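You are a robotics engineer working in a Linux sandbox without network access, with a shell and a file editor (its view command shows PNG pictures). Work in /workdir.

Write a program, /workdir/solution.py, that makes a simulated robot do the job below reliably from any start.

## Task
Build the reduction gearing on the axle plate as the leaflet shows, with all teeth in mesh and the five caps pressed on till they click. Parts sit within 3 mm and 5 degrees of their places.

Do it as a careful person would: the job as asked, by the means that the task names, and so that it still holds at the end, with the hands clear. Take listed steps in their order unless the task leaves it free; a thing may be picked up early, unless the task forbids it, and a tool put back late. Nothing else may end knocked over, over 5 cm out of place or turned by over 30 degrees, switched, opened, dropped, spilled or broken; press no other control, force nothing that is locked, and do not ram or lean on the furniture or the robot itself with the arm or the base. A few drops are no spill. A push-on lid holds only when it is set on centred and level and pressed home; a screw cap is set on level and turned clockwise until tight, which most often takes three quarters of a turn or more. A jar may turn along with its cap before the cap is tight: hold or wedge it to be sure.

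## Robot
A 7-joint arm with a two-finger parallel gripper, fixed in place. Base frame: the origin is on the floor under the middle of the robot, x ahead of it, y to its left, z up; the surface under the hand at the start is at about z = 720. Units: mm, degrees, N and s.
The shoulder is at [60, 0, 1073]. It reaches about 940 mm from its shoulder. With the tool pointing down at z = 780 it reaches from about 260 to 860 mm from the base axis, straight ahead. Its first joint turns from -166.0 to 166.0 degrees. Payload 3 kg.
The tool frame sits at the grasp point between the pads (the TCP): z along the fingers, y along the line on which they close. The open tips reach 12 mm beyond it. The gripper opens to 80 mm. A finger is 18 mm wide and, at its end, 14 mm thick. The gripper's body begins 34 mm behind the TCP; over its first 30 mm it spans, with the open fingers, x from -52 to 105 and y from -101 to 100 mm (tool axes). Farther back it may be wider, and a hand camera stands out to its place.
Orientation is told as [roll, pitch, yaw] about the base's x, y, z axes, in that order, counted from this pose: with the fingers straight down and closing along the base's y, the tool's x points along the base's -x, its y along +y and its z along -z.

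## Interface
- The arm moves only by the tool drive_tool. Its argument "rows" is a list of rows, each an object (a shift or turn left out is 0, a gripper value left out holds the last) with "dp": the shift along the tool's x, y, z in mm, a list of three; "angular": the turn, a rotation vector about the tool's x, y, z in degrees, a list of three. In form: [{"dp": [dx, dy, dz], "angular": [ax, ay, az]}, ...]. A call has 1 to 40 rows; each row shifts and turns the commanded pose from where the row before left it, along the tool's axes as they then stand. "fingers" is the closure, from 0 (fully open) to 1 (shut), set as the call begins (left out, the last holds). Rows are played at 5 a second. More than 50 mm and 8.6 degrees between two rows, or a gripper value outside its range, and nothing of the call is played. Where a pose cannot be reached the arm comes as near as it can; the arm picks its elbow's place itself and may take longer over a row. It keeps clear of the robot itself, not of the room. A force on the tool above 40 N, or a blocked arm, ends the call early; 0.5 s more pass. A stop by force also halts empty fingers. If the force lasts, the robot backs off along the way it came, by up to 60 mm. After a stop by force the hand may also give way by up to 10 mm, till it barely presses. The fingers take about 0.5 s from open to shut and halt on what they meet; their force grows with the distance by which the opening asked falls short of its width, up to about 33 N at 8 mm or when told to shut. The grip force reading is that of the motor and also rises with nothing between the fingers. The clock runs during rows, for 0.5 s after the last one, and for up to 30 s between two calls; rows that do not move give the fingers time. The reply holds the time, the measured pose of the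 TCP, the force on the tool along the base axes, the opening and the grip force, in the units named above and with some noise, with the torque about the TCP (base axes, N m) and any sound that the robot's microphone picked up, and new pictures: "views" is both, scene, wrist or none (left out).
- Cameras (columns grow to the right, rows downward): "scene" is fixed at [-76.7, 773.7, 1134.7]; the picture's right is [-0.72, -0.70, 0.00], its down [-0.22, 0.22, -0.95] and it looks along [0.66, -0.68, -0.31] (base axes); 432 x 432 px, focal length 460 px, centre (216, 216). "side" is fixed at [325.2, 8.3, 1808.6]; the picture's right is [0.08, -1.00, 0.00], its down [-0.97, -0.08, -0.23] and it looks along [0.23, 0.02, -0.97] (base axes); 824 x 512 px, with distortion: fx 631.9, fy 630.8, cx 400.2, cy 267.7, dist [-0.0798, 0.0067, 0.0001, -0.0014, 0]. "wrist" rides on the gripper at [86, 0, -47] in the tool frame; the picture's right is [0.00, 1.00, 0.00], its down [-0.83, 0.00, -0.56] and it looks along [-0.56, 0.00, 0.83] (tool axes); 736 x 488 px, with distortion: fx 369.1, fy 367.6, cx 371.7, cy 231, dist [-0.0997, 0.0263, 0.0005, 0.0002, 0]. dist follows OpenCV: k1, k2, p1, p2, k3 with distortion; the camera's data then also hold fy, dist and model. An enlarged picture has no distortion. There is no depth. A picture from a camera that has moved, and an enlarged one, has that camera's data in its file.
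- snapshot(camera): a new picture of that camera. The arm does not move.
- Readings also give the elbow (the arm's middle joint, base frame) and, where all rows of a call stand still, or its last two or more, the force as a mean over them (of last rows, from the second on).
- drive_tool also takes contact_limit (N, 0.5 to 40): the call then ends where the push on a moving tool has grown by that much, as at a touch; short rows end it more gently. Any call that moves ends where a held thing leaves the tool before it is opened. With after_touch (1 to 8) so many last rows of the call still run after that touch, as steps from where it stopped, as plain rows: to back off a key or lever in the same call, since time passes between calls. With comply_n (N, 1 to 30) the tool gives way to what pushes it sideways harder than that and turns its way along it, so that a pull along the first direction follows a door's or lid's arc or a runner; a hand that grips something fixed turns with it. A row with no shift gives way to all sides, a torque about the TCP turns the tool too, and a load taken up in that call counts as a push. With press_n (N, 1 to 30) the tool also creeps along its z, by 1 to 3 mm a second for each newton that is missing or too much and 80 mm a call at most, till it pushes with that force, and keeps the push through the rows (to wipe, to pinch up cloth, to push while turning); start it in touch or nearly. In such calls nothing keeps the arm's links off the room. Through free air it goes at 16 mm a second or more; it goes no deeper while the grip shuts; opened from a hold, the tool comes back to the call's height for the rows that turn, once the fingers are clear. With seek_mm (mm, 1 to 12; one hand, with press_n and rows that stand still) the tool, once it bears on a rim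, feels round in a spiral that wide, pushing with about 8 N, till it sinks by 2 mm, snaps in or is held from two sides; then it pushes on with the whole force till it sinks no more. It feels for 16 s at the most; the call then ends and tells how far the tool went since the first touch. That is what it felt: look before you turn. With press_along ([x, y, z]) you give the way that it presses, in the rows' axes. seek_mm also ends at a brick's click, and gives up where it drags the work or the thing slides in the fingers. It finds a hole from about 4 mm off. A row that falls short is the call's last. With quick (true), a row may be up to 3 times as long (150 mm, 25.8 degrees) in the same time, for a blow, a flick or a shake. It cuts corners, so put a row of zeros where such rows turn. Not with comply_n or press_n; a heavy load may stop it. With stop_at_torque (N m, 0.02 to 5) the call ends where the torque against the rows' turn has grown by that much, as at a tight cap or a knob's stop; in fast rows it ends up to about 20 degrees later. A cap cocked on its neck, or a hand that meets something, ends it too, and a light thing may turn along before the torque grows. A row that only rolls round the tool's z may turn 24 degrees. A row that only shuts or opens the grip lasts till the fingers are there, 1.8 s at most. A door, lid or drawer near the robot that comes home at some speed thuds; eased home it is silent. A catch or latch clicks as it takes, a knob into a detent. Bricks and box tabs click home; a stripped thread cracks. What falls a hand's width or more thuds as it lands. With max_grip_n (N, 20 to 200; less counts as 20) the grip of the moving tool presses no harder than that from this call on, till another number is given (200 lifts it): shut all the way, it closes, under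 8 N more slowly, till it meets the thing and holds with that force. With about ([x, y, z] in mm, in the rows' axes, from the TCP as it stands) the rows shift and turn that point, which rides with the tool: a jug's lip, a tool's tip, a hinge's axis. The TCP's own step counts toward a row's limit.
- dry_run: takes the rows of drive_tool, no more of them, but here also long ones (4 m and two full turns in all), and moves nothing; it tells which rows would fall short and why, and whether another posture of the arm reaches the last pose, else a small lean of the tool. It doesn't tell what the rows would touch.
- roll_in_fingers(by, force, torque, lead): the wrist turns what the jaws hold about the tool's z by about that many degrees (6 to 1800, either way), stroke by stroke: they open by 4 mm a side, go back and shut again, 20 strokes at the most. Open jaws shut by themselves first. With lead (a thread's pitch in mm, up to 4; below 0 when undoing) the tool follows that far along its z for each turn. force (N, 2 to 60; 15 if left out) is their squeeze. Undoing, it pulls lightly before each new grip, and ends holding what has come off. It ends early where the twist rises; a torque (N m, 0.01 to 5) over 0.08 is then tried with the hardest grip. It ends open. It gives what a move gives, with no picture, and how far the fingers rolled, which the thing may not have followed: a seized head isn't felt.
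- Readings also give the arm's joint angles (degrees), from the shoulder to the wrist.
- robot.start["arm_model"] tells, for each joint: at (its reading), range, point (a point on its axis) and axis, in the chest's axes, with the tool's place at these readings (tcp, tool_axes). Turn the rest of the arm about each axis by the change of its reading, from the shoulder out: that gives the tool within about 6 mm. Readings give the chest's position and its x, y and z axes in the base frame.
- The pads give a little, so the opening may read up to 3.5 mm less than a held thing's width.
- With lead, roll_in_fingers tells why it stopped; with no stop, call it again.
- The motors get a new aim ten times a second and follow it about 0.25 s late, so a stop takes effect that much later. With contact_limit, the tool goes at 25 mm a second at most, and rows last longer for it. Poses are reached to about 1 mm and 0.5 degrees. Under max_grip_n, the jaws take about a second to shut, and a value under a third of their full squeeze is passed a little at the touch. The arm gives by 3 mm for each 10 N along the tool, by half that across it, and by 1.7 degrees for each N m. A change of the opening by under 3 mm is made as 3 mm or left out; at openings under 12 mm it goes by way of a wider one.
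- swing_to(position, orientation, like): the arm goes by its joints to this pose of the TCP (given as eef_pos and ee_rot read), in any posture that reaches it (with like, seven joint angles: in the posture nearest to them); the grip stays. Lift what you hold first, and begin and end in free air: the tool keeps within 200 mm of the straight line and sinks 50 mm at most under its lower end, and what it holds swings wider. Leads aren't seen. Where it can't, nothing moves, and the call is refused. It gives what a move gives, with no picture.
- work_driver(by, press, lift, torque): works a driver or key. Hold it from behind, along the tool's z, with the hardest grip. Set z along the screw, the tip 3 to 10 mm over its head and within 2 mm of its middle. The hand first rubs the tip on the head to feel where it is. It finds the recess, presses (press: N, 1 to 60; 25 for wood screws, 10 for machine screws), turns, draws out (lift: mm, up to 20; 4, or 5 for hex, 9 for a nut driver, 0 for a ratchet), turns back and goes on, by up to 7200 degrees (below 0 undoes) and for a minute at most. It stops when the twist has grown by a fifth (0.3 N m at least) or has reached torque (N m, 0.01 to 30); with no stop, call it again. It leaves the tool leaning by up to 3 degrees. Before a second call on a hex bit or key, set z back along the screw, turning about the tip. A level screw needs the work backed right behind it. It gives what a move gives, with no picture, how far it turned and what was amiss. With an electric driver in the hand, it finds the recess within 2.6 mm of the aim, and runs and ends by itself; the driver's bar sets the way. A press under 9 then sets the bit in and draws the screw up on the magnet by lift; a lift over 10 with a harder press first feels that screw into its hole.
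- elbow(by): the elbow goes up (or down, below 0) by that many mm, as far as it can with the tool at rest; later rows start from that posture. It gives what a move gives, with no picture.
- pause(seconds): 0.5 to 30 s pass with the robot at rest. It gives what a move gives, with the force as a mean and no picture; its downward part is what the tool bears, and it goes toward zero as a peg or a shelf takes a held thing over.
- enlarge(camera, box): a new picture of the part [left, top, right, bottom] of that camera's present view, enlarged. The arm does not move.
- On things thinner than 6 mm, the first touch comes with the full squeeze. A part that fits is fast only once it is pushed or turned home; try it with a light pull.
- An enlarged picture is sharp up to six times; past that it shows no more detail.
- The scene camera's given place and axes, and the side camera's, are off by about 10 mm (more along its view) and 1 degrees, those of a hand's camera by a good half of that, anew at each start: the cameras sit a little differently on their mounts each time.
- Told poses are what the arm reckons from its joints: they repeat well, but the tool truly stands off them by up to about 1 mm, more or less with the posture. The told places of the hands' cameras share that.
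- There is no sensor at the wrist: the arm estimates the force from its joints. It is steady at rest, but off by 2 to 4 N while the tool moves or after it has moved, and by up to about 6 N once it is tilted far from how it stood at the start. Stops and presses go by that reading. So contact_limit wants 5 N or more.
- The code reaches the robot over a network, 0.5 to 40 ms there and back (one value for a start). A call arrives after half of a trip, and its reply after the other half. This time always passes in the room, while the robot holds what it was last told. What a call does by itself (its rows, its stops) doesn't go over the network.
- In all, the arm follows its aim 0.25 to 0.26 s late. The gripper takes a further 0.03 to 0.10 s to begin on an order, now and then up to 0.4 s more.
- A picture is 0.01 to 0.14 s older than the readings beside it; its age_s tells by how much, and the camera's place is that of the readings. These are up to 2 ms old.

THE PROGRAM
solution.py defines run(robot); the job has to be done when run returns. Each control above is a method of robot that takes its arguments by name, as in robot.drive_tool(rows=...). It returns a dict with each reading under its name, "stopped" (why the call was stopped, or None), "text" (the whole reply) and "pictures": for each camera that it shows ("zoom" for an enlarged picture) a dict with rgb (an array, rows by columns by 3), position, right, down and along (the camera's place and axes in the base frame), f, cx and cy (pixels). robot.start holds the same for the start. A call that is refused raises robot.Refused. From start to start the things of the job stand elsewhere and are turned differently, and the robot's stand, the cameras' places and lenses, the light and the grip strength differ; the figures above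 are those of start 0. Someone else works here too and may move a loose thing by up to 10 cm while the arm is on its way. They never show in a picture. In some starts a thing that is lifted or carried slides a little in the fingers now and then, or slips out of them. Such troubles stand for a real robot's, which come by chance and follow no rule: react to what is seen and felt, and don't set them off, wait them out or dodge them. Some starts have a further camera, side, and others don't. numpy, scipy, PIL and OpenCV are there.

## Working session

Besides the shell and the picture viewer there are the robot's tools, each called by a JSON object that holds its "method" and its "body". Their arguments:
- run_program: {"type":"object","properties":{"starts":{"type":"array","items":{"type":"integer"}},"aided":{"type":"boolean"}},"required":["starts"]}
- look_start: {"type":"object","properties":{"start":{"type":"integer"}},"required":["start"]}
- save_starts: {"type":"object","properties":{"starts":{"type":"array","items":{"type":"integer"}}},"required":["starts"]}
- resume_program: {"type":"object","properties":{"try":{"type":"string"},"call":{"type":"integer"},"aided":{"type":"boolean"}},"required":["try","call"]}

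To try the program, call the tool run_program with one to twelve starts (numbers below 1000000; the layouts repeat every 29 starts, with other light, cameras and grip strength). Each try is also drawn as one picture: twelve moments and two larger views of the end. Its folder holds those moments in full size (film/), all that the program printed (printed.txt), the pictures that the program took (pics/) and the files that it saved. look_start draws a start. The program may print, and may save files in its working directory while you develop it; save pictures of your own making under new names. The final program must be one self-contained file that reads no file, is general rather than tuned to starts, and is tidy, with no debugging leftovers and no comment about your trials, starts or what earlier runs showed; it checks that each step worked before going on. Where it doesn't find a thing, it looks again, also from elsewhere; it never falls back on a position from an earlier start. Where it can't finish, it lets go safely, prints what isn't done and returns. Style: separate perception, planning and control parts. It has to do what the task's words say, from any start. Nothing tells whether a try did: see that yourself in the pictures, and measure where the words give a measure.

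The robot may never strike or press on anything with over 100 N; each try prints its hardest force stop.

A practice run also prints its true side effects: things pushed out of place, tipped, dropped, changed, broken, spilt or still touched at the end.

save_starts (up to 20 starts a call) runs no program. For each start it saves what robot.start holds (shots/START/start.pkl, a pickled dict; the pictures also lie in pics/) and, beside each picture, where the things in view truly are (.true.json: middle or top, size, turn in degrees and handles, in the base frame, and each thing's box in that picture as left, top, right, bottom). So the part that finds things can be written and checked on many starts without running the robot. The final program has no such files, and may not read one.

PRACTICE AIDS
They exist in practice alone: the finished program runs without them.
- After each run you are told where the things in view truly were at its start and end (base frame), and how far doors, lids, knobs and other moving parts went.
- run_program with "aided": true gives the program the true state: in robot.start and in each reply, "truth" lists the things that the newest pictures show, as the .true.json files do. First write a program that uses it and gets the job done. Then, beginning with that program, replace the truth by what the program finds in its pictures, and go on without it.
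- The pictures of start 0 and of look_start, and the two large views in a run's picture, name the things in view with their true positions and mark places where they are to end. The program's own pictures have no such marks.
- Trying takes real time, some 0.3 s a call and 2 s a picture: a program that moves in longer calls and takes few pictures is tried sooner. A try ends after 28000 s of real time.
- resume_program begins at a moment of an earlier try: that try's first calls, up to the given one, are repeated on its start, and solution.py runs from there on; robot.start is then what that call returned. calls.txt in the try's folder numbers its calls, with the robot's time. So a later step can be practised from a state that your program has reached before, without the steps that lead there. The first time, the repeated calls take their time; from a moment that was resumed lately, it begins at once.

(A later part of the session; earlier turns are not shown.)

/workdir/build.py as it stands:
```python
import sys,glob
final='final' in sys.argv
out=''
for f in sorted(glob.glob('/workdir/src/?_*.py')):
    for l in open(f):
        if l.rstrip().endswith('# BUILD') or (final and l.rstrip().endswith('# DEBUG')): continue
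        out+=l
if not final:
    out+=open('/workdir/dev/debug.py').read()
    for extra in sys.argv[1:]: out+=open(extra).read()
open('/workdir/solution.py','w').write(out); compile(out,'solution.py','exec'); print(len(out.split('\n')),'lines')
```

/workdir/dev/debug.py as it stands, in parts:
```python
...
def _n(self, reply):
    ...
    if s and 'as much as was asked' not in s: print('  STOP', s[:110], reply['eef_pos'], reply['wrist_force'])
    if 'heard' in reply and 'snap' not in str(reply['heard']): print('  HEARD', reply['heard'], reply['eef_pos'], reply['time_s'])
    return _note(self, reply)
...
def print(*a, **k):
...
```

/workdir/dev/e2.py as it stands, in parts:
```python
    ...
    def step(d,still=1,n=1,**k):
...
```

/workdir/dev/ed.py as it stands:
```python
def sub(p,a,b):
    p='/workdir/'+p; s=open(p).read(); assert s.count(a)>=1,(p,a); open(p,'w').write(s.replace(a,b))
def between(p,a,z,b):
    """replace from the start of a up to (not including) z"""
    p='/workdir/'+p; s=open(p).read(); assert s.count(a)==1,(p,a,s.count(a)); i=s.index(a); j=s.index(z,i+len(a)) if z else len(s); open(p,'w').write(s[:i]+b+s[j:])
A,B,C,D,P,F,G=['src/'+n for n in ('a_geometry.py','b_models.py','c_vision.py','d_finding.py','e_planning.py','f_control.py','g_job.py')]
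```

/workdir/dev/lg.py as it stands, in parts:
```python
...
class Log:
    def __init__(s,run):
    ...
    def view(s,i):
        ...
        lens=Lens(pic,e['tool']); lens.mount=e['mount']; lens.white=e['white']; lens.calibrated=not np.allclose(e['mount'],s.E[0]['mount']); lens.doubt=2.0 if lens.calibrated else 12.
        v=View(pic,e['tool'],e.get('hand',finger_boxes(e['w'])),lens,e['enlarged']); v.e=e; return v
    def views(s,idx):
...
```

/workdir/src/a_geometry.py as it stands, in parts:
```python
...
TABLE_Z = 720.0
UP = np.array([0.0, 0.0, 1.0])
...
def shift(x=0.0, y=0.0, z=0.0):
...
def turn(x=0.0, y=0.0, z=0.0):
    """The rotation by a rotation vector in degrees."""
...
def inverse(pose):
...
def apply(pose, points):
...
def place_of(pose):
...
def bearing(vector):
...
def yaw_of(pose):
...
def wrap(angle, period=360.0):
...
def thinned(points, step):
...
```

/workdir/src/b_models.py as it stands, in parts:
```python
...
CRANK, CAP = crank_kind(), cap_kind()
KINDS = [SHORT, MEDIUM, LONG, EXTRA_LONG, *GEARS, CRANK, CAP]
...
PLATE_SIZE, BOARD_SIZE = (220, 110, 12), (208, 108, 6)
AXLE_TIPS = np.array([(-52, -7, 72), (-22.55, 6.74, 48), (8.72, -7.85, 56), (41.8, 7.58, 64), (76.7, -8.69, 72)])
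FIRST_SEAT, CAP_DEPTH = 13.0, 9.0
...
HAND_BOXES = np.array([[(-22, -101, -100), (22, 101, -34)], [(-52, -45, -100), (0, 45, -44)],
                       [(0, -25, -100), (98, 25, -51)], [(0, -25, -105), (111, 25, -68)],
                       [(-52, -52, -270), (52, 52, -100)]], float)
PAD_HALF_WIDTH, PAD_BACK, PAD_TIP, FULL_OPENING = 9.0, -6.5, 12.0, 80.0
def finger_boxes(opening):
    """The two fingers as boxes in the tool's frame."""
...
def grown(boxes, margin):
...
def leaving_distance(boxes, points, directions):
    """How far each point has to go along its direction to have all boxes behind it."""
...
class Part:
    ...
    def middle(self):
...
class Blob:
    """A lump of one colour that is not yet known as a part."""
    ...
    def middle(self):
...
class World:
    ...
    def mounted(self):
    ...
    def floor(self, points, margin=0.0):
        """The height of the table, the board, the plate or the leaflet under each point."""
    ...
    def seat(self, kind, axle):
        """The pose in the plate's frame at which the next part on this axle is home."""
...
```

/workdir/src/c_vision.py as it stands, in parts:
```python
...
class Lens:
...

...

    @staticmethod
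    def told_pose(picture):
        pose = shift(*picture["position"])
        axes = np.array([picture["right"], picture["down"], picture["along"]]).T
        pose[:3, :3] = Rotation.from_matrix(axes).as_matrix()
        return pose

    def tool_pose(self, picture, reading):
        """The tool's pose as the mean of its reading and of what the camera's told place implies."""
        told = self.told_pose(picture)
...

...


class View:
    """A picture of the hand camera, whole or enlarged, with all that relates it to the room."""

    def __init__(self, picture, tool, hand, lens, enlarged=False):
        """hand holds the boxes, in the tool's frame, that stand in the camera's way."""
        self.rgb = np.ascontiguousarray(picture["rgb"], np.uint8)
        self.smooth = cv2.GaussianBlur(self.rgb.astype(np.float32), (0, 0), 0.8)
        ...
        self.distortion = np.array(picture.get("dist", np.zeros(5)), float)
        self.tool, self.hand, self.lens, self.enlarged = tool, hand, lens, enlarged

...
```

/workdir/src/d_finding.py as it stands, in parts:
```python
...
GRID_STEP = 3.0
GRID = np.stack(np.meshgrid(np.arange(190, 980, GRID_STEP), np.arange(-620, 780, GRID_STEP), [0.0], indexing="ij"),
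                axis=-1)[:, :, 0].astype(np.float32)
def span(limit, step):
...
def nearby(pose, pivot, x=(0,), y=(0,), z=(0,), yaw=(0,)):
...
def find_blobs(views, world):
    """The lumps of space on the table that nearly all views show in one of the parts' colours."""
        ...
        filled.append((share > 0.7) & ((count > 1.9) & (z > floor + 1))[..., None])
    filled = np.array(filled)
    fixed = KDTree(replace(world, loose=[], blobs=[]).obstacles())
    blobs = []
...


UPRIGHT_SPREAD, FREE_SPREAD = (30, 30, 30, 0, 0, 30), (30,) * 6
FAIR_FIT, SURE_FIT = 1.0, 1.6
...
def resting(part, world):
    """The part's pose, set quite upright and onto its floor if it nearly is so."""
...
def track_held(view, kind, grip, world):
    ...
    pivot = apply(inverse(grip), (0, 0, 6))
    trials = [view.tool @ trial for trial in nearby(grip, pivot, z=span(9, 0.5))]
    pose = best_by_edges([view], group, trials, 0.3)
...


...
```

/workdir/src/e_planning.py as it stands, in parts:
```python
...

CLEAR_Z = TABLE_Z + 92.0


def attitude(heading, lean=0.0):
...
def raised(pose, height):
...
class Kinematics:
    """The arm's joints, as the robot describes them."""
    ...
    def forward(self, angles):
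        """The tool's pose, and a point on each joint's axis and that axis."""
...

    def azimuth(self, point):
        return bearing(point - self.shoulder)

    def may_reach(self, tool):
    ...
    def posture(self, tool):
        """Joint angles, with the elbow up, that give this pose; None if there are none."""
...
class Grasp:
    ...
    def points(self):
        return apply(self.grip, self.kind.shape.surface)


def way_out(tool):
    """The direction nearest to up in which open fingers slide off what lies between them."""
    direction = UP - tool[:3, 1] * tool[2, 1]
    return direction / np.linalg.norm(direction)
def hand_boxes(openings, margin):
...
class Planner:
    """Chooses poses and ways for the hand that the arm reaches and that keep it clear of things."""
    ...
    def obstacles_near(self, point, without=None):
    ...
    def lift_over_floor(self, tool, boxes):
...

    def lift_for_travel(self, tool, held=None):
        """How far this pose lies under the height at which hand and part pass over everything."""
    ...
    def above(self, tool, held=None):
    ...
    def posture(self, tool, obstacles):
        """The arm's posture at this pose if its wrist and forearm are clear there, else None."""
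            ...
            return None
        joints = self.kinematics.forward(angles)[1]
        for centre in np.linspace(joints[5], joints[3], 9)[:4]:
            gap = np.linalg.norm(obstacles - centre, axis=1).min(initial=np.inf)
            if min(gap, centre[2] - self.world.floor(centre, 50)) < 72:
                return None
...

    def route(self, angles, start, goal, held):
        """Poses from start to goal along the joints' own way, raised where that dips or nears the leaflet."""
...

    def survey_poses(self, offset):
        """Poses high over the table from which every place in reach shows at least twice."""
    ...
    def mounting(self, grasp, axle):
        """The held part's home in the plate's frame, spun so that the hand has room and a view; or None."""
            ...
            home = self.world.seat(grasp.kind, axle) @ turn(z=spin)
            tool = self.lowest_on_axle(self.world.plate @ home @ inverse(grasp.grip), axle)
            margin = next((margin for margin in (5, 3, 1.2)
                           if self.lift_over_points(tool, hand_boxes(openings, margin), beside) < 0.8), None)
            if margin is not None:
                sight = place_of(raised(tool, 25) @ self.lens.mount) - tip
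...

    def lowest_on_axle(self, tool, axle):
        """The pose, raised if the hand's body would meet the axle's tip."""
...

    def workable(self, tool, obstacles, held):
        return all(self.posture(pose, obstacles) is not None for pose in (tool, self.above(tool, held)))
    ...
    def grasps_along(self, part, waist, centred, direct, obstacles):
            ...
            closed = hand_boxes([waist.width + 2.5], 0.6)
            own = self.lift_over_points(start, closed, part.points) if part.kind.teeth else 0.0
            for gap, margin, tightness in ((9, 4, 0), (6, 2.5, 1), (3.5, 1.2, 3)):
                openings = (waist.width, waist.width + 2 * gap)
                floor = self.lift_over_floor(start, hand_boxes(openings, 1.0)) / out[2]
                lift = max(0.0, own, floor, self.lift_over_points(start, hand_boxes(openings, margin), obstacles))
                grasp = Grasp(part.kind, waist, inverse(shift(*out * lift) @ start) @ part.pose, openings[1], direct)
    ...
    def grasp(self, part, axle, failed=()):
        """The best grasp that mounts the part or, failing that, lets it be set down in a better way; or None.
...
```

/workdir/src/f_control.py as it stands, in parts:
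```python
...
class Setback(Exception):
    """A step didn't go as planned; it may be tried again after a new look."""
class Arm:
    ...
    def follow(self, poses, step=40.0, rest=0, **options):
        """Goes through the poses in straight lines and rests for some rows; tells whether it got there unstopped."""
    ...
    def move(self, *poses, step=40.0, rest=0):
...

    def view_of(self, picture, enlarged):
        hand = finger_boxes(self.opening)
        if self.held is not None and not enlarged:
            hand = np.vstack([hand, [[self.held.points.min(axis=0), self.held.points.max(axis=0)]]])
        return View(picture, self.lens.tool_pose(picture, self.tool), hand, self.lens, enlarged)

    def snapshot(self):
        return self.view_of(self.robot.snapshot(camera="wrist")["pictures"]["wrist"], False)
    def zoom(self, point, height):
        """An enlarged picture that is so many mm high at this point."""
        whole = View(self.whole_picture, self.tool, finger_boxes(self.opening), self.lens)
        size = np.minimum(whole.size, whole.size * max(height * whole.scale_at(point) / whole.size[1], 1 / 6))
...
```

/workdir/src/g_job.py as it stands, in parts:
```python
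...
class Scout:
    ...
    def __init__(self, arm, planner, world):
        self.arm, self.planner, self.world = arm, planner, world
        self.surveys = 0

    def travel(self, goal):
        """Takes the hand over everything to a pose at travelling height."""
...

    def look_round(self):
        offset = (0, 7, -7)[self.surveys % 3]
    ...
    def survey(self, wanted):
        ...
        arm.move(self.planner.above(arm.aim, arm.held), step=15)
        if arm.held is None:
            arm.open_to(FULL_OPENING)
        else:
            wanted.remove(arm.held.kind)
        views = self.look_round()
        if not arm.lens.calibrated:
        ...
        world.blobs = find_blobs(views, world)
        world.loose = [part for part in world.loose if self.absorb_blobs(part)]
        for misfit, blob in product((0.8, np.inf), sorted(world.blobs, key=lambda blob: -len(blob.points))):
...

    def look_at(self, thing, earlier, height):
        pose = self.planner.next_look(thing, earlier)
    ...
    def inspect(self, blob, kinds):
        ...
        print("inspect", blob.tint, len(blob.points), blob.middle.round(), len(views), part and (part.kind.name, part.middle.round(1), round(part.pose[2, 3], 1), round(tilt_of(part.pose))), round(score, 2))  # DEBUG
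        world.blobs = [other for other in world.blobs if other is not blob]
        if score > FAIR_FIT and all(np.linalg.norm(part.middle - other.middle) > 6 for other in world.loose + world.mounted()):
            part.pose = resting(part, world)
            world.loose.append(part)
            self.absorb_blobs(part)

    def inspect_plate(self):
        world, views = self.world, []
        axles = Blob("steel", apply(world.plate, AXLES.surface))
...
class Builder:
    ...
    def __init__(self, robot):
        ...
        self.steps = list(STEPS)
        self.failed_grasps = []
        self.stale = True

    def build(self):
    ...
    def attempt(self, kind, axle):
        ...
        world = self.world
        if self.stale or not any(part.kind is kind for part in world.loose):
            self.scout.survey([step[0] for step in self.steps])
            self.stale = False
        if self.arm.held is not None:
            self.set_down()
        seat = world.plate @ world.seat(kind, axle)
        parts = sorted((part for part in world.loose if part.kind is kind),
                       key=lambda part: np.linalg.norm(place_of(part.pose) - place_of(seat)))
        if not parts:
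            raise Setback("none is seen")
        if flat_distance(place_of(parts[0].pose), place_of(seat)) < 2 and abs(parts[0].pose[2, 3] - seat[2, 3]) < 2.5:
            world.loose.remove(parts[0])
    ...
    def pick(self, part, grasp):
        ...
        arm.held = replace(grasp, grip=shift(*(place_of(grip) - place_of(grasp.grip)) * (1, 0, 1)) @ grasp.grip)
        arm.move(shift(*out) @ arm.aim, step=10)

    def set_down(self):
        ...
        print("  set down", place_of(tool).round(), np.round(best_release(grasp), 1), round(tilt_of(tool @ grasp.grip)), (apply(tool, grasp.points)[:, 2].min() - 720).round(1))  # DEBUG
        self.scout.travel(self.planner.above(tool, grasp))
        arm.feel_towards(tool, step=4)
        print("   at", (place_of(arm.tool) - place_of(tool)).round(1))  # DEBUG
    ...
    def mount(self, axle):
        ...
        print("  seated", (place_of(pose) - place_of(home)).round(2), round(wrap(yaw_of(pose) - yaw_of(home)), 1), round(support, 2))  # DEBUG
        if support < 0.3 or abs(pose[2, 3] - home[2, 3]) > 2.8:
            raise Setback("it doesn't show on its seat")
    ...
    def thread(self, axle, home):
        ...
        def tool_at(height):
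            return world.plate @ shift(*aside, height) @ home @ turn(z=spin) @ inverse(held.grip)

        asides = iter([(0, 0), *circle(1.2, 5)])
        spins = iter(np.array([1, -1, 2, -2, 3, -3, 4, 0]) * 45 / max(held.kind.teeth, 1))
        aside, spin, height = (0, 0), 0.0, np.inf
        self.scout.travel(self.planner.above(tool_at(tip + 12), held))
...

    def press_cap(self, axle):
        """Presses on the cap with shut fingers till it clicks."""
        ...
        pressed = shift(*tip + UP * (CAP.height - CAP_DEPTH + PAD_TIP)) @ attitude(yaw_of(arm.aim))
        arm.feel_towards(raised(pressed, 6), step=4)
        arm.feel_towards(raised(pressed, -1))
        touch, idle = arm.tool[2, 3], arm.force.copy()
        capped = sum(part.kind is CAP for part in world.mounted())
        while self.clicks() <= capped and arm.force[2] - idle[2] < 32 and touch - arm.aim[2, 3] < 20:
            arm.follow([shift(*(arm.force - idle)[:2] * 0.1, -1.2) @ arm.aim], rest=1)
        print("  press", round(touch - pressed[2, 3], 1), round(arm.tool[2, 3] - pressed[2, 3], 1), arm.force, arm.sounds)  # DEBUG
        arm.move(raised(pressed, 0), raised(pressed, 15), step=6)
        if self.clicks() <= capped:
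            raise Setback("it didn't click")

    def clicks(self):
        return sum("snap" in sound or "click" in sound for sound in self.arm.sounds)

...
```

```bash
cd /workdir && python - <<'E'
import sys; sys.path.insert(0,'dev')
from lg import *
L=Log('018_start6')
for t in L.E[47]['truth']: print(t)
for t in L.E[5]['truth']: print(t)
E
cat dev/mv.py; cat dev/idt.py
```

```text
{'name': 'axle plate', 'centre': [602.0, 143.0, 756.0], 'size': [220.0, 110.0, 72.0], 'yaw': -86.0, 'tilt': 0, 'foot_top_z': [720.0, 792.0]}
{'name': 'short spacer', 'centre': [540.0, 443.0, 727.0], 'size': [16.0, 16.0, 10.0], 'yaw': 77.0, 'tilt': 90, 'foot_top_z': [717.0, 738.0]}
{'name': 'short spacer', 'centre': [461.0, 157.0, 725.0], 'size': [16.0, 16.0, 10.0], 'yaw': 22.0, 'tilt': 0, 'foot_top_z': [720.0, 730.0]}
{'name': 'medium spacer', 'centre': [797.0, 236.0, 729.0], 'size': [16.0, 16.0, 18.0], 'yaw': 171.0, 'tilt': 0, 'foot_top_z': [720.0, 738.0]}
{'name': 'long spacer', 'centre': [565.0, 294.0, 733.0], 'size': [16.0, 16.0, 26.0], 'yaw': -28.0, 'tilt': 0, 'foot_top_z': [720.0, 746.0]}
{'name': 'extra long spacer', 'centre': [512.0, 55.0, 737.0], 'size': [16.0, 16.0, 34.0], 'yaw': 130.0, 'tilt': 0, 'foot_top_z': [720.0, 754.0]}
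{'name': 'hand crank', 'centre': [754.0, 340.0, 749.0], 'size': [53.0, 28.0, 58.0], 'yaw': -42.0, 'tilt': 0, 'foot_top_z': [720.0, 778.0]}
{'name': 'red gear', 'centre': [734.0, -141.0, 727.0], 'size': [44.0, 44.0, 15.0], 'yaw': -98.0, 'tilt': 0, 'foot_top_z': [720.0, 735.0]}
{'name': 'yellow gear', 'centre': [724.0, 25.0, 727.0], 'size': [48.0, 47.0, 15.0], 'yaw': 0.0, 'tilt': 0, 'foot_top_z': [720.0, 735.0]}
{'name': 'green gear', 'centre': [674.0, -250.0, 727.0], 'size': [52.0, 52.0, 15.0], 'yaw': 5.0, 'tilt': 0, 'foot_top_z': [720.0, 735.0]}
{'name': 'blue gear', 'centre': [744.0, 151.0, 727.0], 'size': [56.0, 56.0, 15.0], 'yaw': -130.0, 'tilt': 0, 'foot_top_z': [720.0, 735.0]}
{'name': 'axle cap', 'centre': [783.0, -50.0, 727.0], 'size': [15.0, 15.0, 14.0], 'yaw': -4.0, 'tilt': 0, 'foot_top_z': [720.0, 734.0]}
{'name': 'axle cap', 'centre': [699.0, 306.0, 727.0], 'size': [15.0, 15.0, 14.0], 'yaw': 80.0, 'tilt': 0, 'foot_top_z': [720.0, 734.0]}
{'name': 'axle cap', 'centre': [422.0, -87.0, 727.0], 'size': [15.0, 15.0, 14.0], 'yaw': -12.0, 'tilt': 0, 'foot_top_z': [720.0, 734.0]}
{'name': 'axle cap', 'centre': [752.0, -61.0, 727.0], 'size': [15.0, 15.0, 14.0], 'yaw': -88.0, 'tilt': 0, 'foot_top_z': [720.0, 734.0]}
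{'name': 'axle cap', 'centre': [533.0, -97.0, 727.0], 'size': [15.0, 15.0, 14.0], 'yaw': 36.0, 'tilt': 0, 'foot_top_z': [720.0, 734.0]}
{'name': 'axle plate', 'centre': [602.0, 143.0, 756.0], 'size': [220.0, 110.0, 72.0], 'yaw': -86.0, 'tilt': 0, 'foot_top_z': [720.0, 792.0]}
{'name': 'short spacer', 'centre': [461.0, 157.0, 725.0], 'size': [16.0, 16.0, 10.0], 'yaw': 22.0, 'tilt': 0, 'foot_top_z': [720.0, 730.0]}
{'name': 'medium spacer', 'centre': [797.0, 236.0, 729.0], 'size': [16.0, 16.0, 18.0], 'yaw': 171.0, 'tilt': 0, 'foot_top_z': [720.0, 738.0]}
{'name': 'long spacer', 'centre': [565.0, 294.0, 733.0], 'size': [16.0, 16.0, 26.0], 'yaw': -28.0, 'tilt': 0, 'foot_top_z': [720.0, 746.0]}
{'name': 'extra long spacer', 'centre': [512.0, 55.0, 737.0], 'size': [16.0, 16.0, 34.0], 'yaw': 130.0, 'tilt': 0, 'foot_top_z': [720.0, 754.0]}
{'name': 'hand crank', 'centre': [754.0, 340.0, 749.0], 'size': [53.0, 28.0, 58.0], 'yaw': -42.0, 'tilt': 0, 'foot_top_z': [720.0, 778.0]}
{'name': 'red gear', 'centre': [734.0, -141.0, 727.0], 'size': [44.0, 44.0, 15.0], 'yaw': -98.0, 'tilt': 0, 'foot_top_z': [720.0, 735.0]}
{'name': 'yellow gear', 'centre': [724.0, 25.0, 727.0], 'size': [48.0, 47.0, 15.0], 'yaw': 0.0, 'tilt': 0, 'foot_top_z': [720.0, 735.0]}
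{'name': 'green gear', 'centre': [674.0, -250.0, 727.0], 'size': [52.0, 52.0, 15.0], 'yaw': 5.0, 'tilt': 0, 'foot_top_z': [720.0, 735.0]}
{'name': 'blue gear', 'centre': [744.0, 151.0, 727.0], 'size': [56.0, 56.0, 15.0], 'yaw': -130.0, 'tilt': 0, 'foot_top_z': [720.0, 735.0]}
{'name': 'axle cap', 'centre': [783.0, -50.0, 727.0], 'size': [15.0, 15.0, 14.0], 'yaw': -4.0, 'tilt': 0, 'foot_top_z': [720.0, 734.0]}
{'name': 'axle cap', 'centre': [699.0, 306.0, 727.0], 'size': [15.0, 15.0, 14.0], 'yaw': 80.0, 'tilt': 0, 'foot_top_z': [720.0, 734.0]}
{'name': 'axle cap', 'centre': [422.0, -87.0, 727.0], 'size': [15.0, 15.0, 14.0], 'yaw': -12.0, 'tilt': 0, 'foot_top_z': [720.0, 734.0]}
{'name': 'axle cap', 'centre': [752.0, -61.0, 727.0], 'size': [15.0, 15.0, 14.0], 'yaw': -88.0, 'tilt': 0, 'foot_top_z': [720.0, 734.0]}
{'name': 'axle cap', 'centre': [533.0, -97.0, 727.0], 'size': [15.0, 15.0, 14.0], 'yaw': 36.0, 'tilt': 0, 'foot_top_z': [720.0, 734.0]}
import sys; sys.path.insert(0,'/workdir/dev')
from lg import *
for d in sorted(glob.glob('/workdir/runs/%s*'%sys.argv[1])):
    L=Log(os.path.basename(d)); seen={(t['name'],tuple(t['centre'])) for t in L.start.get('truth',[])}; out=[]
    for i,e in enumerate(L.E):
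        for t in e['truth'] or []:
            c=np.array(t['centre'])
            if not any(n==t['name'] and np.linalg.norm(c-p)<4 for n,p in seen):
                if any(n==t['name'] for n,p in seen) and flat_distance(c,e['tool'][:3,3])>25: out.append((i,e['tag'],t['name'],t['centre']))
                seen.add((t['name'],tuple(c)))
    print(os.path.basename(d),out[:5])
import sys; sys.path.insert(0,'/workdir/dev')
from lg import *
def groups(L):
    """the inspections of a log: view numbers and the point looked at"""
    import re
    for l in open(L.dir+'/out.txt'):
        m=re.match(r'((?:#\d+ )+)inspect (\w+) (\d+) \[(.*?)\]',l)
        if m: yield [int(x[1:]) for x in m[1].split()],m[2],int(m[3]),np.array(m[4].split(),float),l.strip()
def redo(L,idx,tint,n,mid,kinds=None):
    V=L.views(idx); w=L.world(idx[0])
    b=[b for b in w.blobs if len(b.points)==n and b.tint==tint]; b=b[0] if b else Blob(tint,mid[None])
    T=[t for t in V[0].e['truth'] if t['name'] in KN and KN[t['name']].tint==tint and np.linalg.norm(t['centre']-mid)<35]
    if not T: return None
    t=min(T,key=lambda t:np.linalg.norm(t['centre']-mid)); t0=time.time()
    p,s=identify(V,b,kinds or [KN[t['name']]],w)
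    print(idx,t['name'],t['centre'],t['tilt'],'->',p.middle.round(1),round(tilt_of(p.pose)),round(s,2),'%.0fs'%(time.time()-t0)); return V,p,s,w,b
if __name__=='__main__':
    L=Log(sys.argv[1]); ims=[]
    for idx,tint,n,mid,l in groups(L):
        if str(idx[0]) in sys.argv[2:]:
            r=redo(L,idx,tint,n,mid)
            if r: ims+=[draw(v,[(r[1].kind.shape,r[1].pose)],1.5) for v in r[0]]
    sheet(ims[:9],3,500)
```

```bash
cd /workdir && cp -r src /tmp/src_before && python - <<'E'
import sys; sys.path.insert(0,'dev')
from ed import *
# ---- planning
sub(P,'''    def azimuth(self, point):
        return bearing(point - self.shoulder)
''','''    def wrist(self, angles):
        """Points along the middle of the wrist and of the forearm's end."""
        joints = self.forward(angles)[1]
        return np.linspace(joints[5], joints[3], 9)[:4]

    def azimuth(self, point):
        return bearing(point - self.shoulder)
''')
between(P,'''    @staticmethod
    def lift_over_points''','''    def lift_for_travel''','''    @staticmethod
    def lift_over_points(tool, boxes, points, way=UP):
        """How far the hand has to be drawn this way from this pose to be free from there on."""
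        return float(leaving_distance(boxes, apply(inverse(tool), points), -way @ tool[:3, :3]).max(initial=-np.inf))

    def lift_over_all(self, tool, boxes, points):
        return max(self.lift_over_floor(tool, boxes), self.lift_over_points(tool, boxes, points))

''')
sub(P,'''        joints = self.kinematics.forward(angles)[1]
        for centre in np.linspace(joints[5], joints[3], 9)[:4]:
''','''        for centre in self.kinematics.wrist(angles):
''')
sub(P,"self.world.floor(centre, 50)) < 72:","self.world.floor(centre, 50)) < WRIST_ROOM:")
sub(P,"CLEAR_Z = TABLE_Z + 92.0\n","CLEAR_Z = TABLE_Z + 92.0\nCARRYING_GAP, WRIST_ROOM = 12.0, 72.0\n")
between(P,'''    def route(self''','''    def survey_poses''','''    def high_route(self, start, goal, postures, held):
        """Poses from start to goal along the joints' own way, raised where that dips or nears the leaflet."""
        way = np.linspace(*postures, int(np.abs(postures[1] - postures[0]).max() / 6) + 2)
        poses = [start, *(self.kinematics.forward(angles)[0] for angles in way[1:-1]), goal]
        lifts = ndimage.maximum_filter1d([max(0.0, self.lift_for_travel(pose, held)) for pose in poses], 3)
        return [raised(pose, lift) for pose, lift in zip(poses, lifts)] + [goal]

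    def low_route(self, start, goal, postures, held):
        """Poses from over start to over goal that keep a held part just clear of all, so that it can't fall far."""
        way = np.linspace(*postures, int(np.abs(postures[1] - postures[0]) @ (11, 6, 4, 4, 2, 2, 2) / 8) + 2)
        poses = [start, *(self.kinematics.forward(angles)[0] for angles in way[1:-1]), goal]
        hand = grown(np.vstack([hand_boxes([held.waist.width], 0), held.box]), CARRYING_GAP)
        obstacles, heights = thinned(self.world.obstacles(), 4.0), []
        for pose, angles in zip(poses, way):
            wrist = grown(self.kinematics.wrist(angles)[:, None], WRIST_ROOM)
            heights.append(pose[2, 3] + max(self.lift_over_all(pose, hand, obstacles),
                                            self.lift_over_all(np.eye(4), wrist, obstacles)))
        steps = np.arange(len(poses))
        heights = (heights - 10.0 * np.abs(steps - steps[:, None])).max(axis=1)
        route = [raised(pose, height - pose[2, 3]) for pose, height in zip(poses, heights)]
        return [shift(*way_out(start) * (heights[0] - start[2, 3]) / way_out(start)[2]) @ start, *route[1:]]

''')
between(P,'''            tool = self.lowest_on_axle(self.world.plate @ home''','''            if margin is not None''','''            tool = self.over_tip(self.world.plate @ home @ inverse(grasp.grip), axle)
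            margin = next((margin for margin in (5, 3, 1.2)
                           if self.lift_over_points(tool, hand_boxes(openings, margin), beside) < FREE_FALL), None)
''')
sub(P,"CARRYING_GAP, WRIST_ROOM = 12.0, 72.0\n","CARRYING_GAP, WRIST_ROOM = 12.0, 72.0\nFREE_FALL = 2.5  # how far over its seat a part may be let go for the fingers' sake\n")
between(P,'''    def lowest_on_axle''','''    def workable''','''    def over_tip(self, tool, axle):
        """The pose, raised if the hand's body would meet the axle's tip."""
        lowest = apply(self.world.plate, AXLE_TIPS[axle])[2] + HAND_BOXES[0, 1, 2] + 3.5
        return raised(tool, max(0.0, lowest - tool[2, 3]))

    def lowest_on_axle(self, tool, held, axle):
        """The pose, raised if the hand itself would meet the axle's tip, the plate or a mounted part."""
        tool, boxes = self.over_tip(tool, axle), hand_boxes([held.waist.width], 1.0)
        lift = max(self.lift_over_floor(tool, boxes) + FIRST_SEAT + 0.5 - PLATE_SIZE[2],
                   self.lift_over_points(tool, boxes, self.obstacles_near(place_of(tool))))
        return raised(tool, np.clip(lift, 0, FREE_FALL + 1))

''')
sub(P,"self.lift_over_points(start, closed, part.points)","self.lift_over_points(start, closed, part.points, out)")
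sub(P,"self.lift_over_points(start, hand_boxes(openings, margin), obstacles))","self.lift_over_points(start, hand_boxes(openings, margin), obstacles, out))")
sub(P,"floor = self.lift_over_floor(start, hand_boxes(openings, 1.0)) / out[2]","floor = (self.lift_over_floor(start, hand_boxes(openings, 1.0)) + 0.8) / out[2]")
sub(P,'''        return apply(self.grip, self.kind.shape.surface)
''','''        return apply(self.grip, self.kind.shape.surface)

    @property
    def box(self):
        return np.array([[self.points.min(axis=0), self.points.max(axis=0)]])
''')
# ---- control
between(F,'''    def view_of''','''    def snapshot''','''    def view_of(self, picture, enlarged):
        return View(picture, self.lens.tool_pose(picture, self.tool), self.opening, self.lens, enlarged)

''')
sub(F,"View(self.whole_picture, self.tool, finger_boxes(self.opening), self.lens)","View(self.whole_picture, self.tool, self.opening, self.lens)")
sub(C,'''    def __init__(self, picture, tool, hand, lens, enlarged=False):
        """hand holds the boxes, in the tool's frame, that stand in the camera's way."""
''','''    def __init__(self, picture, tool, opening, lens, enlarged=False):
''')
sub(C,"= tool, hand, lens, enlarged","= tool, finger_boxes(opening), lens, enlarged")
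sub('dev/lg.py',"e.get('hand',finger_boxes(e['w']))","e['w']")
# ---- finding
between(D,'''    filled = np.array(filled)
''','''UPRIGHT_SPREAD, FREE_SPREAD =''','''    fixed, blobs = KDTree(replace(world, loose=[], blobs=[]).obstacles()), []
    for tint, cells in zip(tints, map(np.argwhere, np.moveaxis(filled, -1, 0))):
        points = GRID[cells[:, 1], cells[:, 2]] + np.outer(heights[cells[:, 0]], UP)
        blobs += lumps(tint, points[fixed.query(points)[0] > 3.0], world)
    return blobs


def lumps(tint, points, world):
    """The lumps that these cells of the grid form, as far as they can be parts at rest."""
    if not len(points):
        return []
    cells = np.rint((points - points.min(axis=0)) / GRID_STEP).astype(int)
    filled = np.zeros(cells.max(axis=0) + 1, bool)
    filled[tuple(cells.T)] = True
    labels = ndimage.label(filled)[0][tuple(cells.T)]
    sizes = np.bincount(labels)
    blobs = [Blob(tint, points[labels == label]) for label in np.flatnonzero((sizes >= 12) & (sizes < 6000))]
    return [blob for blob in blobs if blob.points[:, 2].min() < TABLE_Z + 20
            or world.floor(blob.middle, margin=20) == TABLE_Z + PLATE_SIZE[2]]


def borne_out(part, blobs):
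    """Whether there are lumps of the part's colour where it is thought to be."""
    cells = np.vstack([np.zeros((0, 3))] + [blob.points for blob in blobs if blob.tint == part.kind.tint])
    return np.percentile(KDTree(cells).query(part.points)[0].clip(max=99), 60) < 4


def blobs_without(part, world):
    """The world's lumps less what this part accounts for."""
    surface, rest = KDTree(part.points), []
    for blob in world.blobs:
        own = surface.query(blob.points)[0] < (7 if part.kind.teeth else 5)
        rest += lumps(blob.tint, blob.points[~own], world) if own.any() else [blob]
    return rest


''')
sub(D,"nearby(grip, pivot, z=span(9, 0.5))","nearby(grip, pivot, y=span(1.2, 0.6), z=span(9, 0.5))")
# ---- job
between(G,'''    def travel(self, goal):''','''    def look_round''','''    def postures(self, goal):
        """The arm's joint angles now and at this pose."""
        angles = self.planner.kinematics.posture(goal)
        if angles is None:
            raise Setback("a pose is out of reach")
        return self.arm.angles, angles

    def travel(self, goal):
        """Takes the hand over everything to a pose at travelling height."""
        arm = self.arm
        arm.move(self.planner.above(arm.aim, arm.held), step=25)
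        postures = self.postures(goal)
        arm.move(*self.planner.high_route(arm.aim, goal, postures, arm.held))
        arm.swing(goal, postures[1])

    def carry(self, goal):
        """Takes the held part slowly to over a pose; low, as long as it is known what stands on the way."""
        arm = self.arm
        if self.stale:
            self.travel(self.planner.above(goal, arm.held))
        else:
            arm.move(*self.planner.low_route(arm.aim, goal, self.postures(goal), arm.held), step=14)
            print("  carried", (arm.angles - self.postures(arm.aim)[1]).round(), (place_of(arm.tool) - place_of(arm.aim)).round(1))  # DEBUG

''')
sub(G,"        self.surveys = 0\n","        self.surveys, self.stale = 0, True\n")
between(G,'''        if arm.held is None:
            arm.open_to(FULL_OPENING)''','''        views = self.look_round()''','''        arm.open_to(FULL_OPENING)
''')
between(G,'''        world.loose = [part for part in world.loose if self.absorb''','''    def look_at''','''        world.loose = [part for part in world.loose if borne_out(part, world.blobs)]
        for part in world.loose:
            world.blobs = blobs_without(part, world)
        while leads := self.leads(wanted):
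            self.inspect(*leads[0])
        world.blobs, self.stale = [], False

    def leads(self, wanted):
        """The lumps that may be wanted parts, each with the kinds that it may be: the likeliest first."""
        missing = [kind for kind in KINDS if wanted.count(kind) > sum(part.kind is kind for part in self.world.loose)]

        def unlikelihood(lead):
            size = len(lead[0].points)
            return min(abs(np.log(size / kind.lump)) for kind in lead[1]) > 0.8, -size

        leads = [(blob, [kind for kind in missing if kind.tint == blob.tint and len(blob.points) > 150 * bool(kind.teeth)])
                 for blob in self.world.blobs]
        return sorted((lead for lead in leads if lead[1]), key=unlikelihood)

''')
between(G,'''        world.blobs = [other for other in world.blobs if other is not blob]
''','''    def inspect_plate''','''        if score > FAIR_FIT and all(np.linalg.norm(part.middle - other.middle) > 6 for other in world.loose + world.mounted()):
            part.pose = resting(part, world)
            world.loose.append(part)
            world.blobs = blobs_without(part, world)
        world.blobs = [other for other in world.blobs if other is not blob]

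''')
sub(G,'''        self.failed_grasps = []
        self.stale = True
''','''        self.failed_grasps = []
''')
sub(G,"                self.stale = True\n","                self.scout.stale = True\n")
between(G,'''        if self.stale or not any(''','''        seat = world.plate @''','''        if self.arm.held is not None:
            self.set_down()
        if self.scout.stale or not any(part.kind is kind for part in world.loose):
            self.scout.survey([step[0] for step in self.steps])
''')
sub(G,"        arm.move(shift(*out) @ arm.aim, step=10)\n","")
sub(G,"        self.scout.travel(self.planner.above(tool, grasp))\n","        self.scout.carry(tool)\n")
sub(G,"abs(pose[2, 3] - home[2, 3]) > 2.8:","abs(pose[2, 3] - home[2, 3]) > 3.5:")
sub(G,"abs(parts[0].pose[2, 3] - seat[2, 3]) < 2.5:","abs(parts[0].pose[2, 3] - seat[2, 3]) < 3.5:")
between(G,'''        asides = iter(''','''    def press_cap''','''        offsets = ((0, 0), (1.2, 0), (-1.2, 0), (0, 1.2), (0, -1.2), (2.3, 0), (-2.3, 0), *product((1.3, -1.3), repeat=2))
        asides = iter(offsets @ (home @ inverse(held.grip))[:2, :2].T)
        spins = iter(np.array([0, 1, -1, 2, -2, 3, -3, 4, 0]) * 45 / max(held.kind.teeth, 1))
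        aside, spin, height = next(asides), next(spins), np.inf
        self.scout.carry(tool_at(tip + 14))
        while aside is not None and spin is not None:
            if height > tip - 3:
                arm.feel_towards(tool_at(tip + 14), step=5)
                self.check_grip()
                self.check_plate(axle)
                arm.move(tool_at(tip + 7), step=10)
            else:
                arm.move(raised(arm.aim, 2.0), tool_at(height + 2.0), step=2)
            lowest = self.planner.lowest_on_axle(tool_at(-1.0), held, axle)
            enough = max(4.0, lowest[2, 3] - tool_at(0)[2, 3] + 2.0)
            arm.feel_towards(lowest, step=2.5)
            print("  down", (place_of(arm.tool) - place_of(lowest)).round(1), round(height_now(), 1), round(enough, 1), arm.force, arm.opening)  # DEBUG
            if height_now() > enough:
                self.check_grip()
            height = height_now()
            if height <= enough:
                return
            if height > tip - 3 or not held.kind.teeth:
                aside, height = next(asides, None), np.inf
            else:
                spin = next(spins, None)
        raise Setback("it doesn't go down its axle")

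    def point_crank(self, axle):
        """Turns the crank, and the gears with it, till it points away from them as in the leaflet."""
        arm, world = self.arm, self.world
        arm.move(raised(arm.aim, 1.2))
        for _ in range(3):
            self.check_grip()
            hub, angle = apply(world.plate, AXLE_TIPS[axle]), wrap(yaw_of(world.plate) - yaw_of(arm.tool @ arm.held.grip))
            print("  crank", round(angle, 1))  # DEBUG
            if abs(angle) < 0.7:
                break
            arm.move(shift(*hub) @ turn(z=angle) @ shift(*-hub) @ arm.aim, step=2)

''')
sub(G,'''            return world.plate @ shift(*aside, height) @ home @ turn(z=spin) @ inverse(held.grip)
''','''            return world.plate @ shift(*aside, height) @ home @ turn(z=spin) @ inverse(held.grip)

        def height_now():
            return (inverse(world.plate) @ arm.tool @ held.grip)[2, 3] - home[2, 3]
''')
between(G,'''        arm.feel_towards(raised(pressed, 6), step=4)''','''    def clicks''','''        arm.feel_towards(raised(pressed, 6), step=4)
        clicks, idle = self.clicks(), arm.force.copy()
        arm.feel_towards(raised(pressed, -1))
        touch = arm.tool[2, 3]
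        while self.clicks() == clicks and arm.force[2] - idle[2] < 32 and touch - arm.aim[2, 3] < 20:
            if not arm.follow([shift(*(arm.force - idle)[:2] * 0.1, -1.2) @ arm.aim], rest=1):
                break
        print("  press", round(touch - pressed[2, 3], 1), round(arm.tool[2, 3] - pressed[2, 3], 1), arm.force, self.clicks() - clicks, self.clicks())  # DEBUG
        arm.move(raised(pressed, 0), raised(pressed, 15), step=6)
        if self.clicks() <= sum(part.kind is CAP for part in world.mounted()):
            raise Setback("it didn't click")

''')
sub('dev/debug.py'," and 'snap' not in str(reply['heard'])","")
E
python build.py && python - <<'E'
import sys; sys.path.insert(0,'/workdir/dev')
from lg import *
for run,i0 in (('018_start6',0),('018_start13',0),('018_start4',0),('018_start0',0)):
    L=Log(run); 
    iw=next(i for i,e in enumerate(L.E) if e['tag']=='pick')
    w=L.world(iw); V=L.views(list(range(12))+[iw])[:12]
    w.blobs=find_blobs(V,w); n=len(w.blobs)
    cells={t:np.vstack([b.points for b in w.blobs if b.tint==t]) for t in {b.tint for b in w.blobs}}
    print(run,[round(np.percentile(KDTree(cells[p.kind.tint]).query(p.points)[0],60),1) for p in w.loose])
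    for p in w.loose: w.blobs=blobs_without(p,w)
    print(n,[(b.tint,len(b.points),*b.middle.round().astype(int).tolist()) for b in w.blobs])
    pl=Planner(Kinematics(L.start),w,V[0].lens); w.blobs=[]
    for p in w.loose[:3]+w.loose[-2:]:
        if p.kind.teeth: continue
        g=pl.grasp(p,2)
        if g is None or not g.direct: continue
        w.loose.remove(p)
        h=pl.mounting(g,2); goal=w.plate@shift(z=AXLE_TIPS[2,2]-h[2,3]+14)@h@inverse(g.grip); st=p.pose@inverse(g.grip)
        t=time.time(); r=pl.low_route(st,goal,(pl.kinematics.posture(st),pl.kinematics.posture(goal)),g)
        print(p.kind.name,'%.1fs'%(time.time()-t),len(r),np.array([q[2,3]-732 for q in r]).round().astype(int),max(np.linalg.norm(a[:2,3]-b[:2,3]) for a,b in zip(r,r[1:])).round(1))
E
```

```text
2067 lines
018_start6 [2.0, 1.8, 2.1, 2.1, 1.9, 1.6, 1.6, 1.7, 1.8, 1.8, 1.8, 1.8, 1.8, 1.8, 2.0]
18 [('black', 36, 690, 304, 739), ('black', 146, 743, 326, 743), ('black', 78, 756, 355, 737), ('black', 52, 780, 342, 738), ('black', 25, 742, -58, 739), ('black', 14, 775, -48, 741), ('black', 260, 850, -27, 739), ('blue', 1166, 721, 148, 749), ('green', 703, 656, -242, 747), ('red', 508, 716, -137, 747), ('yellow', 22, 339, -489, 748), ('yellow', 38, 458, 155, 739), ('yellow', 14, 512, 55, 737), ('yellow', 46, 532, 435, 743), ('yellow', 795, 705, 25, 748), ('yellow', 169, 784, 232, 746), ('yellow', 37, 810, 244, 725)]
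  grasp True 4.6 33 [ 0.   0.  13.8] 0 8.7
axle cap 0.5s 65 [14 14 14 14 14 14 14 14 14 14 14 14 14 14 14 14 14 14 14 14 14 14 14 14 14 14 19 29 29 29 29 29 29 29 29 29 29 35 45 55 65 75 85 85 85 85 85 85 85 85 85 85 85 83 78 77 77 77 77 77 77 78 69 69 69] 4.0
  grasp True 4.6 33 [ 0.   0.  13.8] 0 8.7
axle cap 0.6s 77 [14 14 14 14 14 14 14 14 14 14 14 14 14 14 14 14 14 14 14 14 14 14 14 14 14 14 14 14 14 14 14 14 14 14 14 14 14 14 14 17 25 25 27 27 27 29 29 29 29 29 33 43 53 63 73 83 83 83 83 83 83 83 83 83 83 83
 77 77 77 77 77 77 77 77 69 69 69] 4.2
018_start13 [2.1, 1.9, 2.1, 2.1, 2.0, 1.7, 1.6, 1.6, 1.9, 1.9, 1.7, 1.9, 1.7, 1.8, 2.1]
15 [('black', 12, 781, 4, 738), ('black', 1436, 830, 290, 755), ('black', 88, 802, -280, 739), ('black', 38, 802, -204, 739), ('black', 95, 837, -31, 740), ('blue', 881, 766, -63, 746), ('green', 907, 719, -254, 749), ('red', 640, 678, -380, 750), ('yellow', 32, 526, 232, 739), ('yellow', 1057, 602, -404, 751), ('yellow', 84, 660, 394, 757), ('yellow', 14, 670, 402, 737), ('yellow', 56, 683, 411, 732), ('yellow', 50, 708, 84, 752), ('yellow', 20, 716, 86, 734), ('yellow', 17, 730, 88, 730), ('yellow', 49, 765, 73, 743), ('yellow', 76, 880, 255, 737)]
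  grasp True 4.6 33 [ 0.   0.  13.8] 0 8.7
axle cap 0.6s 73 [14 14 14 14 14 14 14 14 14 14 14 14 14 18 18 18 18 18 21 21 21 21 21 21 21 21 21 21 21 21 21 21 21 21 21 21 24 26 26 26 26 26 30 40 50 60 70 80 84 84 84 84 84 84 84 84 84 84 84 84 82 76 76 76 76 76
 76 76 76 76 68 68 68] 3.9
  grasp True 4.6 33 [ 0.   0.  13.8] 0 8.7
axle cap 0.9s 118 [14 14 14 14 14 14 14 14 14 14 14 14 14 14 14 14 14 14 14 14 14 14 14 14 14 14 14 14 14 14 14 14 14 14 14 14 14 14 14 14 14 14 14 14 14 14 14 14 14 14 14 14 14 14 14 14 14 14 14 14 14 14 14 14 14 21
 21 21 21 21 21 21 21 21 21 21 21 21 21 21 21 21 21 24 26 26 26 26 30 40 50 60 70 80 84 84 84 84 84 84 84 84 84 84 84 84 76 76 76 76 76 76 76 76 76 68 68 68] 4.0
018_start4 [2.0, 1.9, 2.1, 1.9, 1.7, 1.6, 1.7, 2.0, 1.9, 2.0, 1.9, 1.9, 2.1, 1.6]
17 [('black', 19, 472, 142, 741), ('black', 17, 594, 233, 736), ('black', 1828, 671, 572, 779), ('black', 263, 723, 625, 733), ('black', 29, 688, -116, 740), ('black', 12, 687, 619, 739), ('black', 19, 706, -12, 739), ('black', 23, 723, 64, 740), ('black', 38, 738, 131, 739), ('blue', 1781, 742, 209, 753), ('green', 569, 427, -42, 749), ('red', 553, 775, 24, 747), ('yellow', 52, 542, 259, 739), ('yellow', 691, 599, -185, 747), ('yellow', 142, 698, 625, 752), ('yellow', 257, 725, 274, 762), ('yellow', 14, 744, 286, 737), ('yellow', 450, 771, 293, 734), ('yellow', 99, 777, 456, 744), ('yellow', 30, 802, 473, 726)]
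  grasp True 2.9 34 [ 0.   0.  28.8] 0 15.2
extra long spacer 0.7s 87 [28 28 28 28 28 28 28 28 28 30 40 40 40 40 40 40 40 40 40 40 40 40 40 40 40 40 40 40 40 40 40 40 40 40 40 40 40 40 40 40 40 40 40 40 40 40 40 40 40 40 40 40 44 54 57 57 65 75 75 75 75 75 75 75 75 75
 75 75 75 75 75 75 83 83 83 83 83 83 83 83 83 83 83 83 83 83 83] 2.0
018_start0 [2.1, 1.8, 2.1, 2.1, 1.9, 1.7, 1.7, 1.6, 1.8, 1.8, 1.8, 1.7, 1.9, 1.8, 1.9]
19 [('black', 699, 470, 436, 769), ('black', 197, 477, 472, 736), ('black', 17, 529, 124, 740), ('black', 32, 557, 157, 742), ('black', 18, 694, -53, 740), ('black', 30, 698, -128, 740), ('black', 32, 750, 87, 740), ('blue', 1208, 671, 130, 749), ('green', 914, 649, -269, 749), ('red', 425, 639, -161, 747), ('yellow', 153, 247, -597, 735), ('yellow', 60, 453, 295, 741), ('yellow', 12, 458, -594, 735), ('yellow', 969, 529, -146, 751), ('yellow', 14, 588, -599, 742), ('yellow', 44, 620, -614, 734), ('yellow', 164, 699, 247, 756), ('yellow', 81, 724, 267, 731), ('yellow', 58, 722, 313, 751), ('yellow', 41, 746, 323, 729), ('yellow', 50, 788, 391, 739)]
  grasp True 4.6 33 [ 0.   0.  13.8] 0 8.7
axle cap 0.5s 69 [14 14 14 14 14 14 14 14 14 14 14 14 14 14 14 14 14 14 14 14 14 24 24 26 26 26 26 26 26 26 26 26 26 26 26 26 26 28 38 44 54 64 74 84 84 84 84 84 84 84 84 84 84 84 84 84 82 72 62 62 62 62 68 70 70 70
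 70 70 70] 3.5
  grasp True 4.6 33 [ 0.   0.  13.8] 0 8.7
axle cap 0.3s 44 [38 38 38 38 38 38 38 38 38 38 38 38 38 38 38 38 38 38 38 38 38 38 40 40 48 48 56 66 66 68 68 68 68 68 68 68 70 70 70 70 70 70 70 70] 2.5
```

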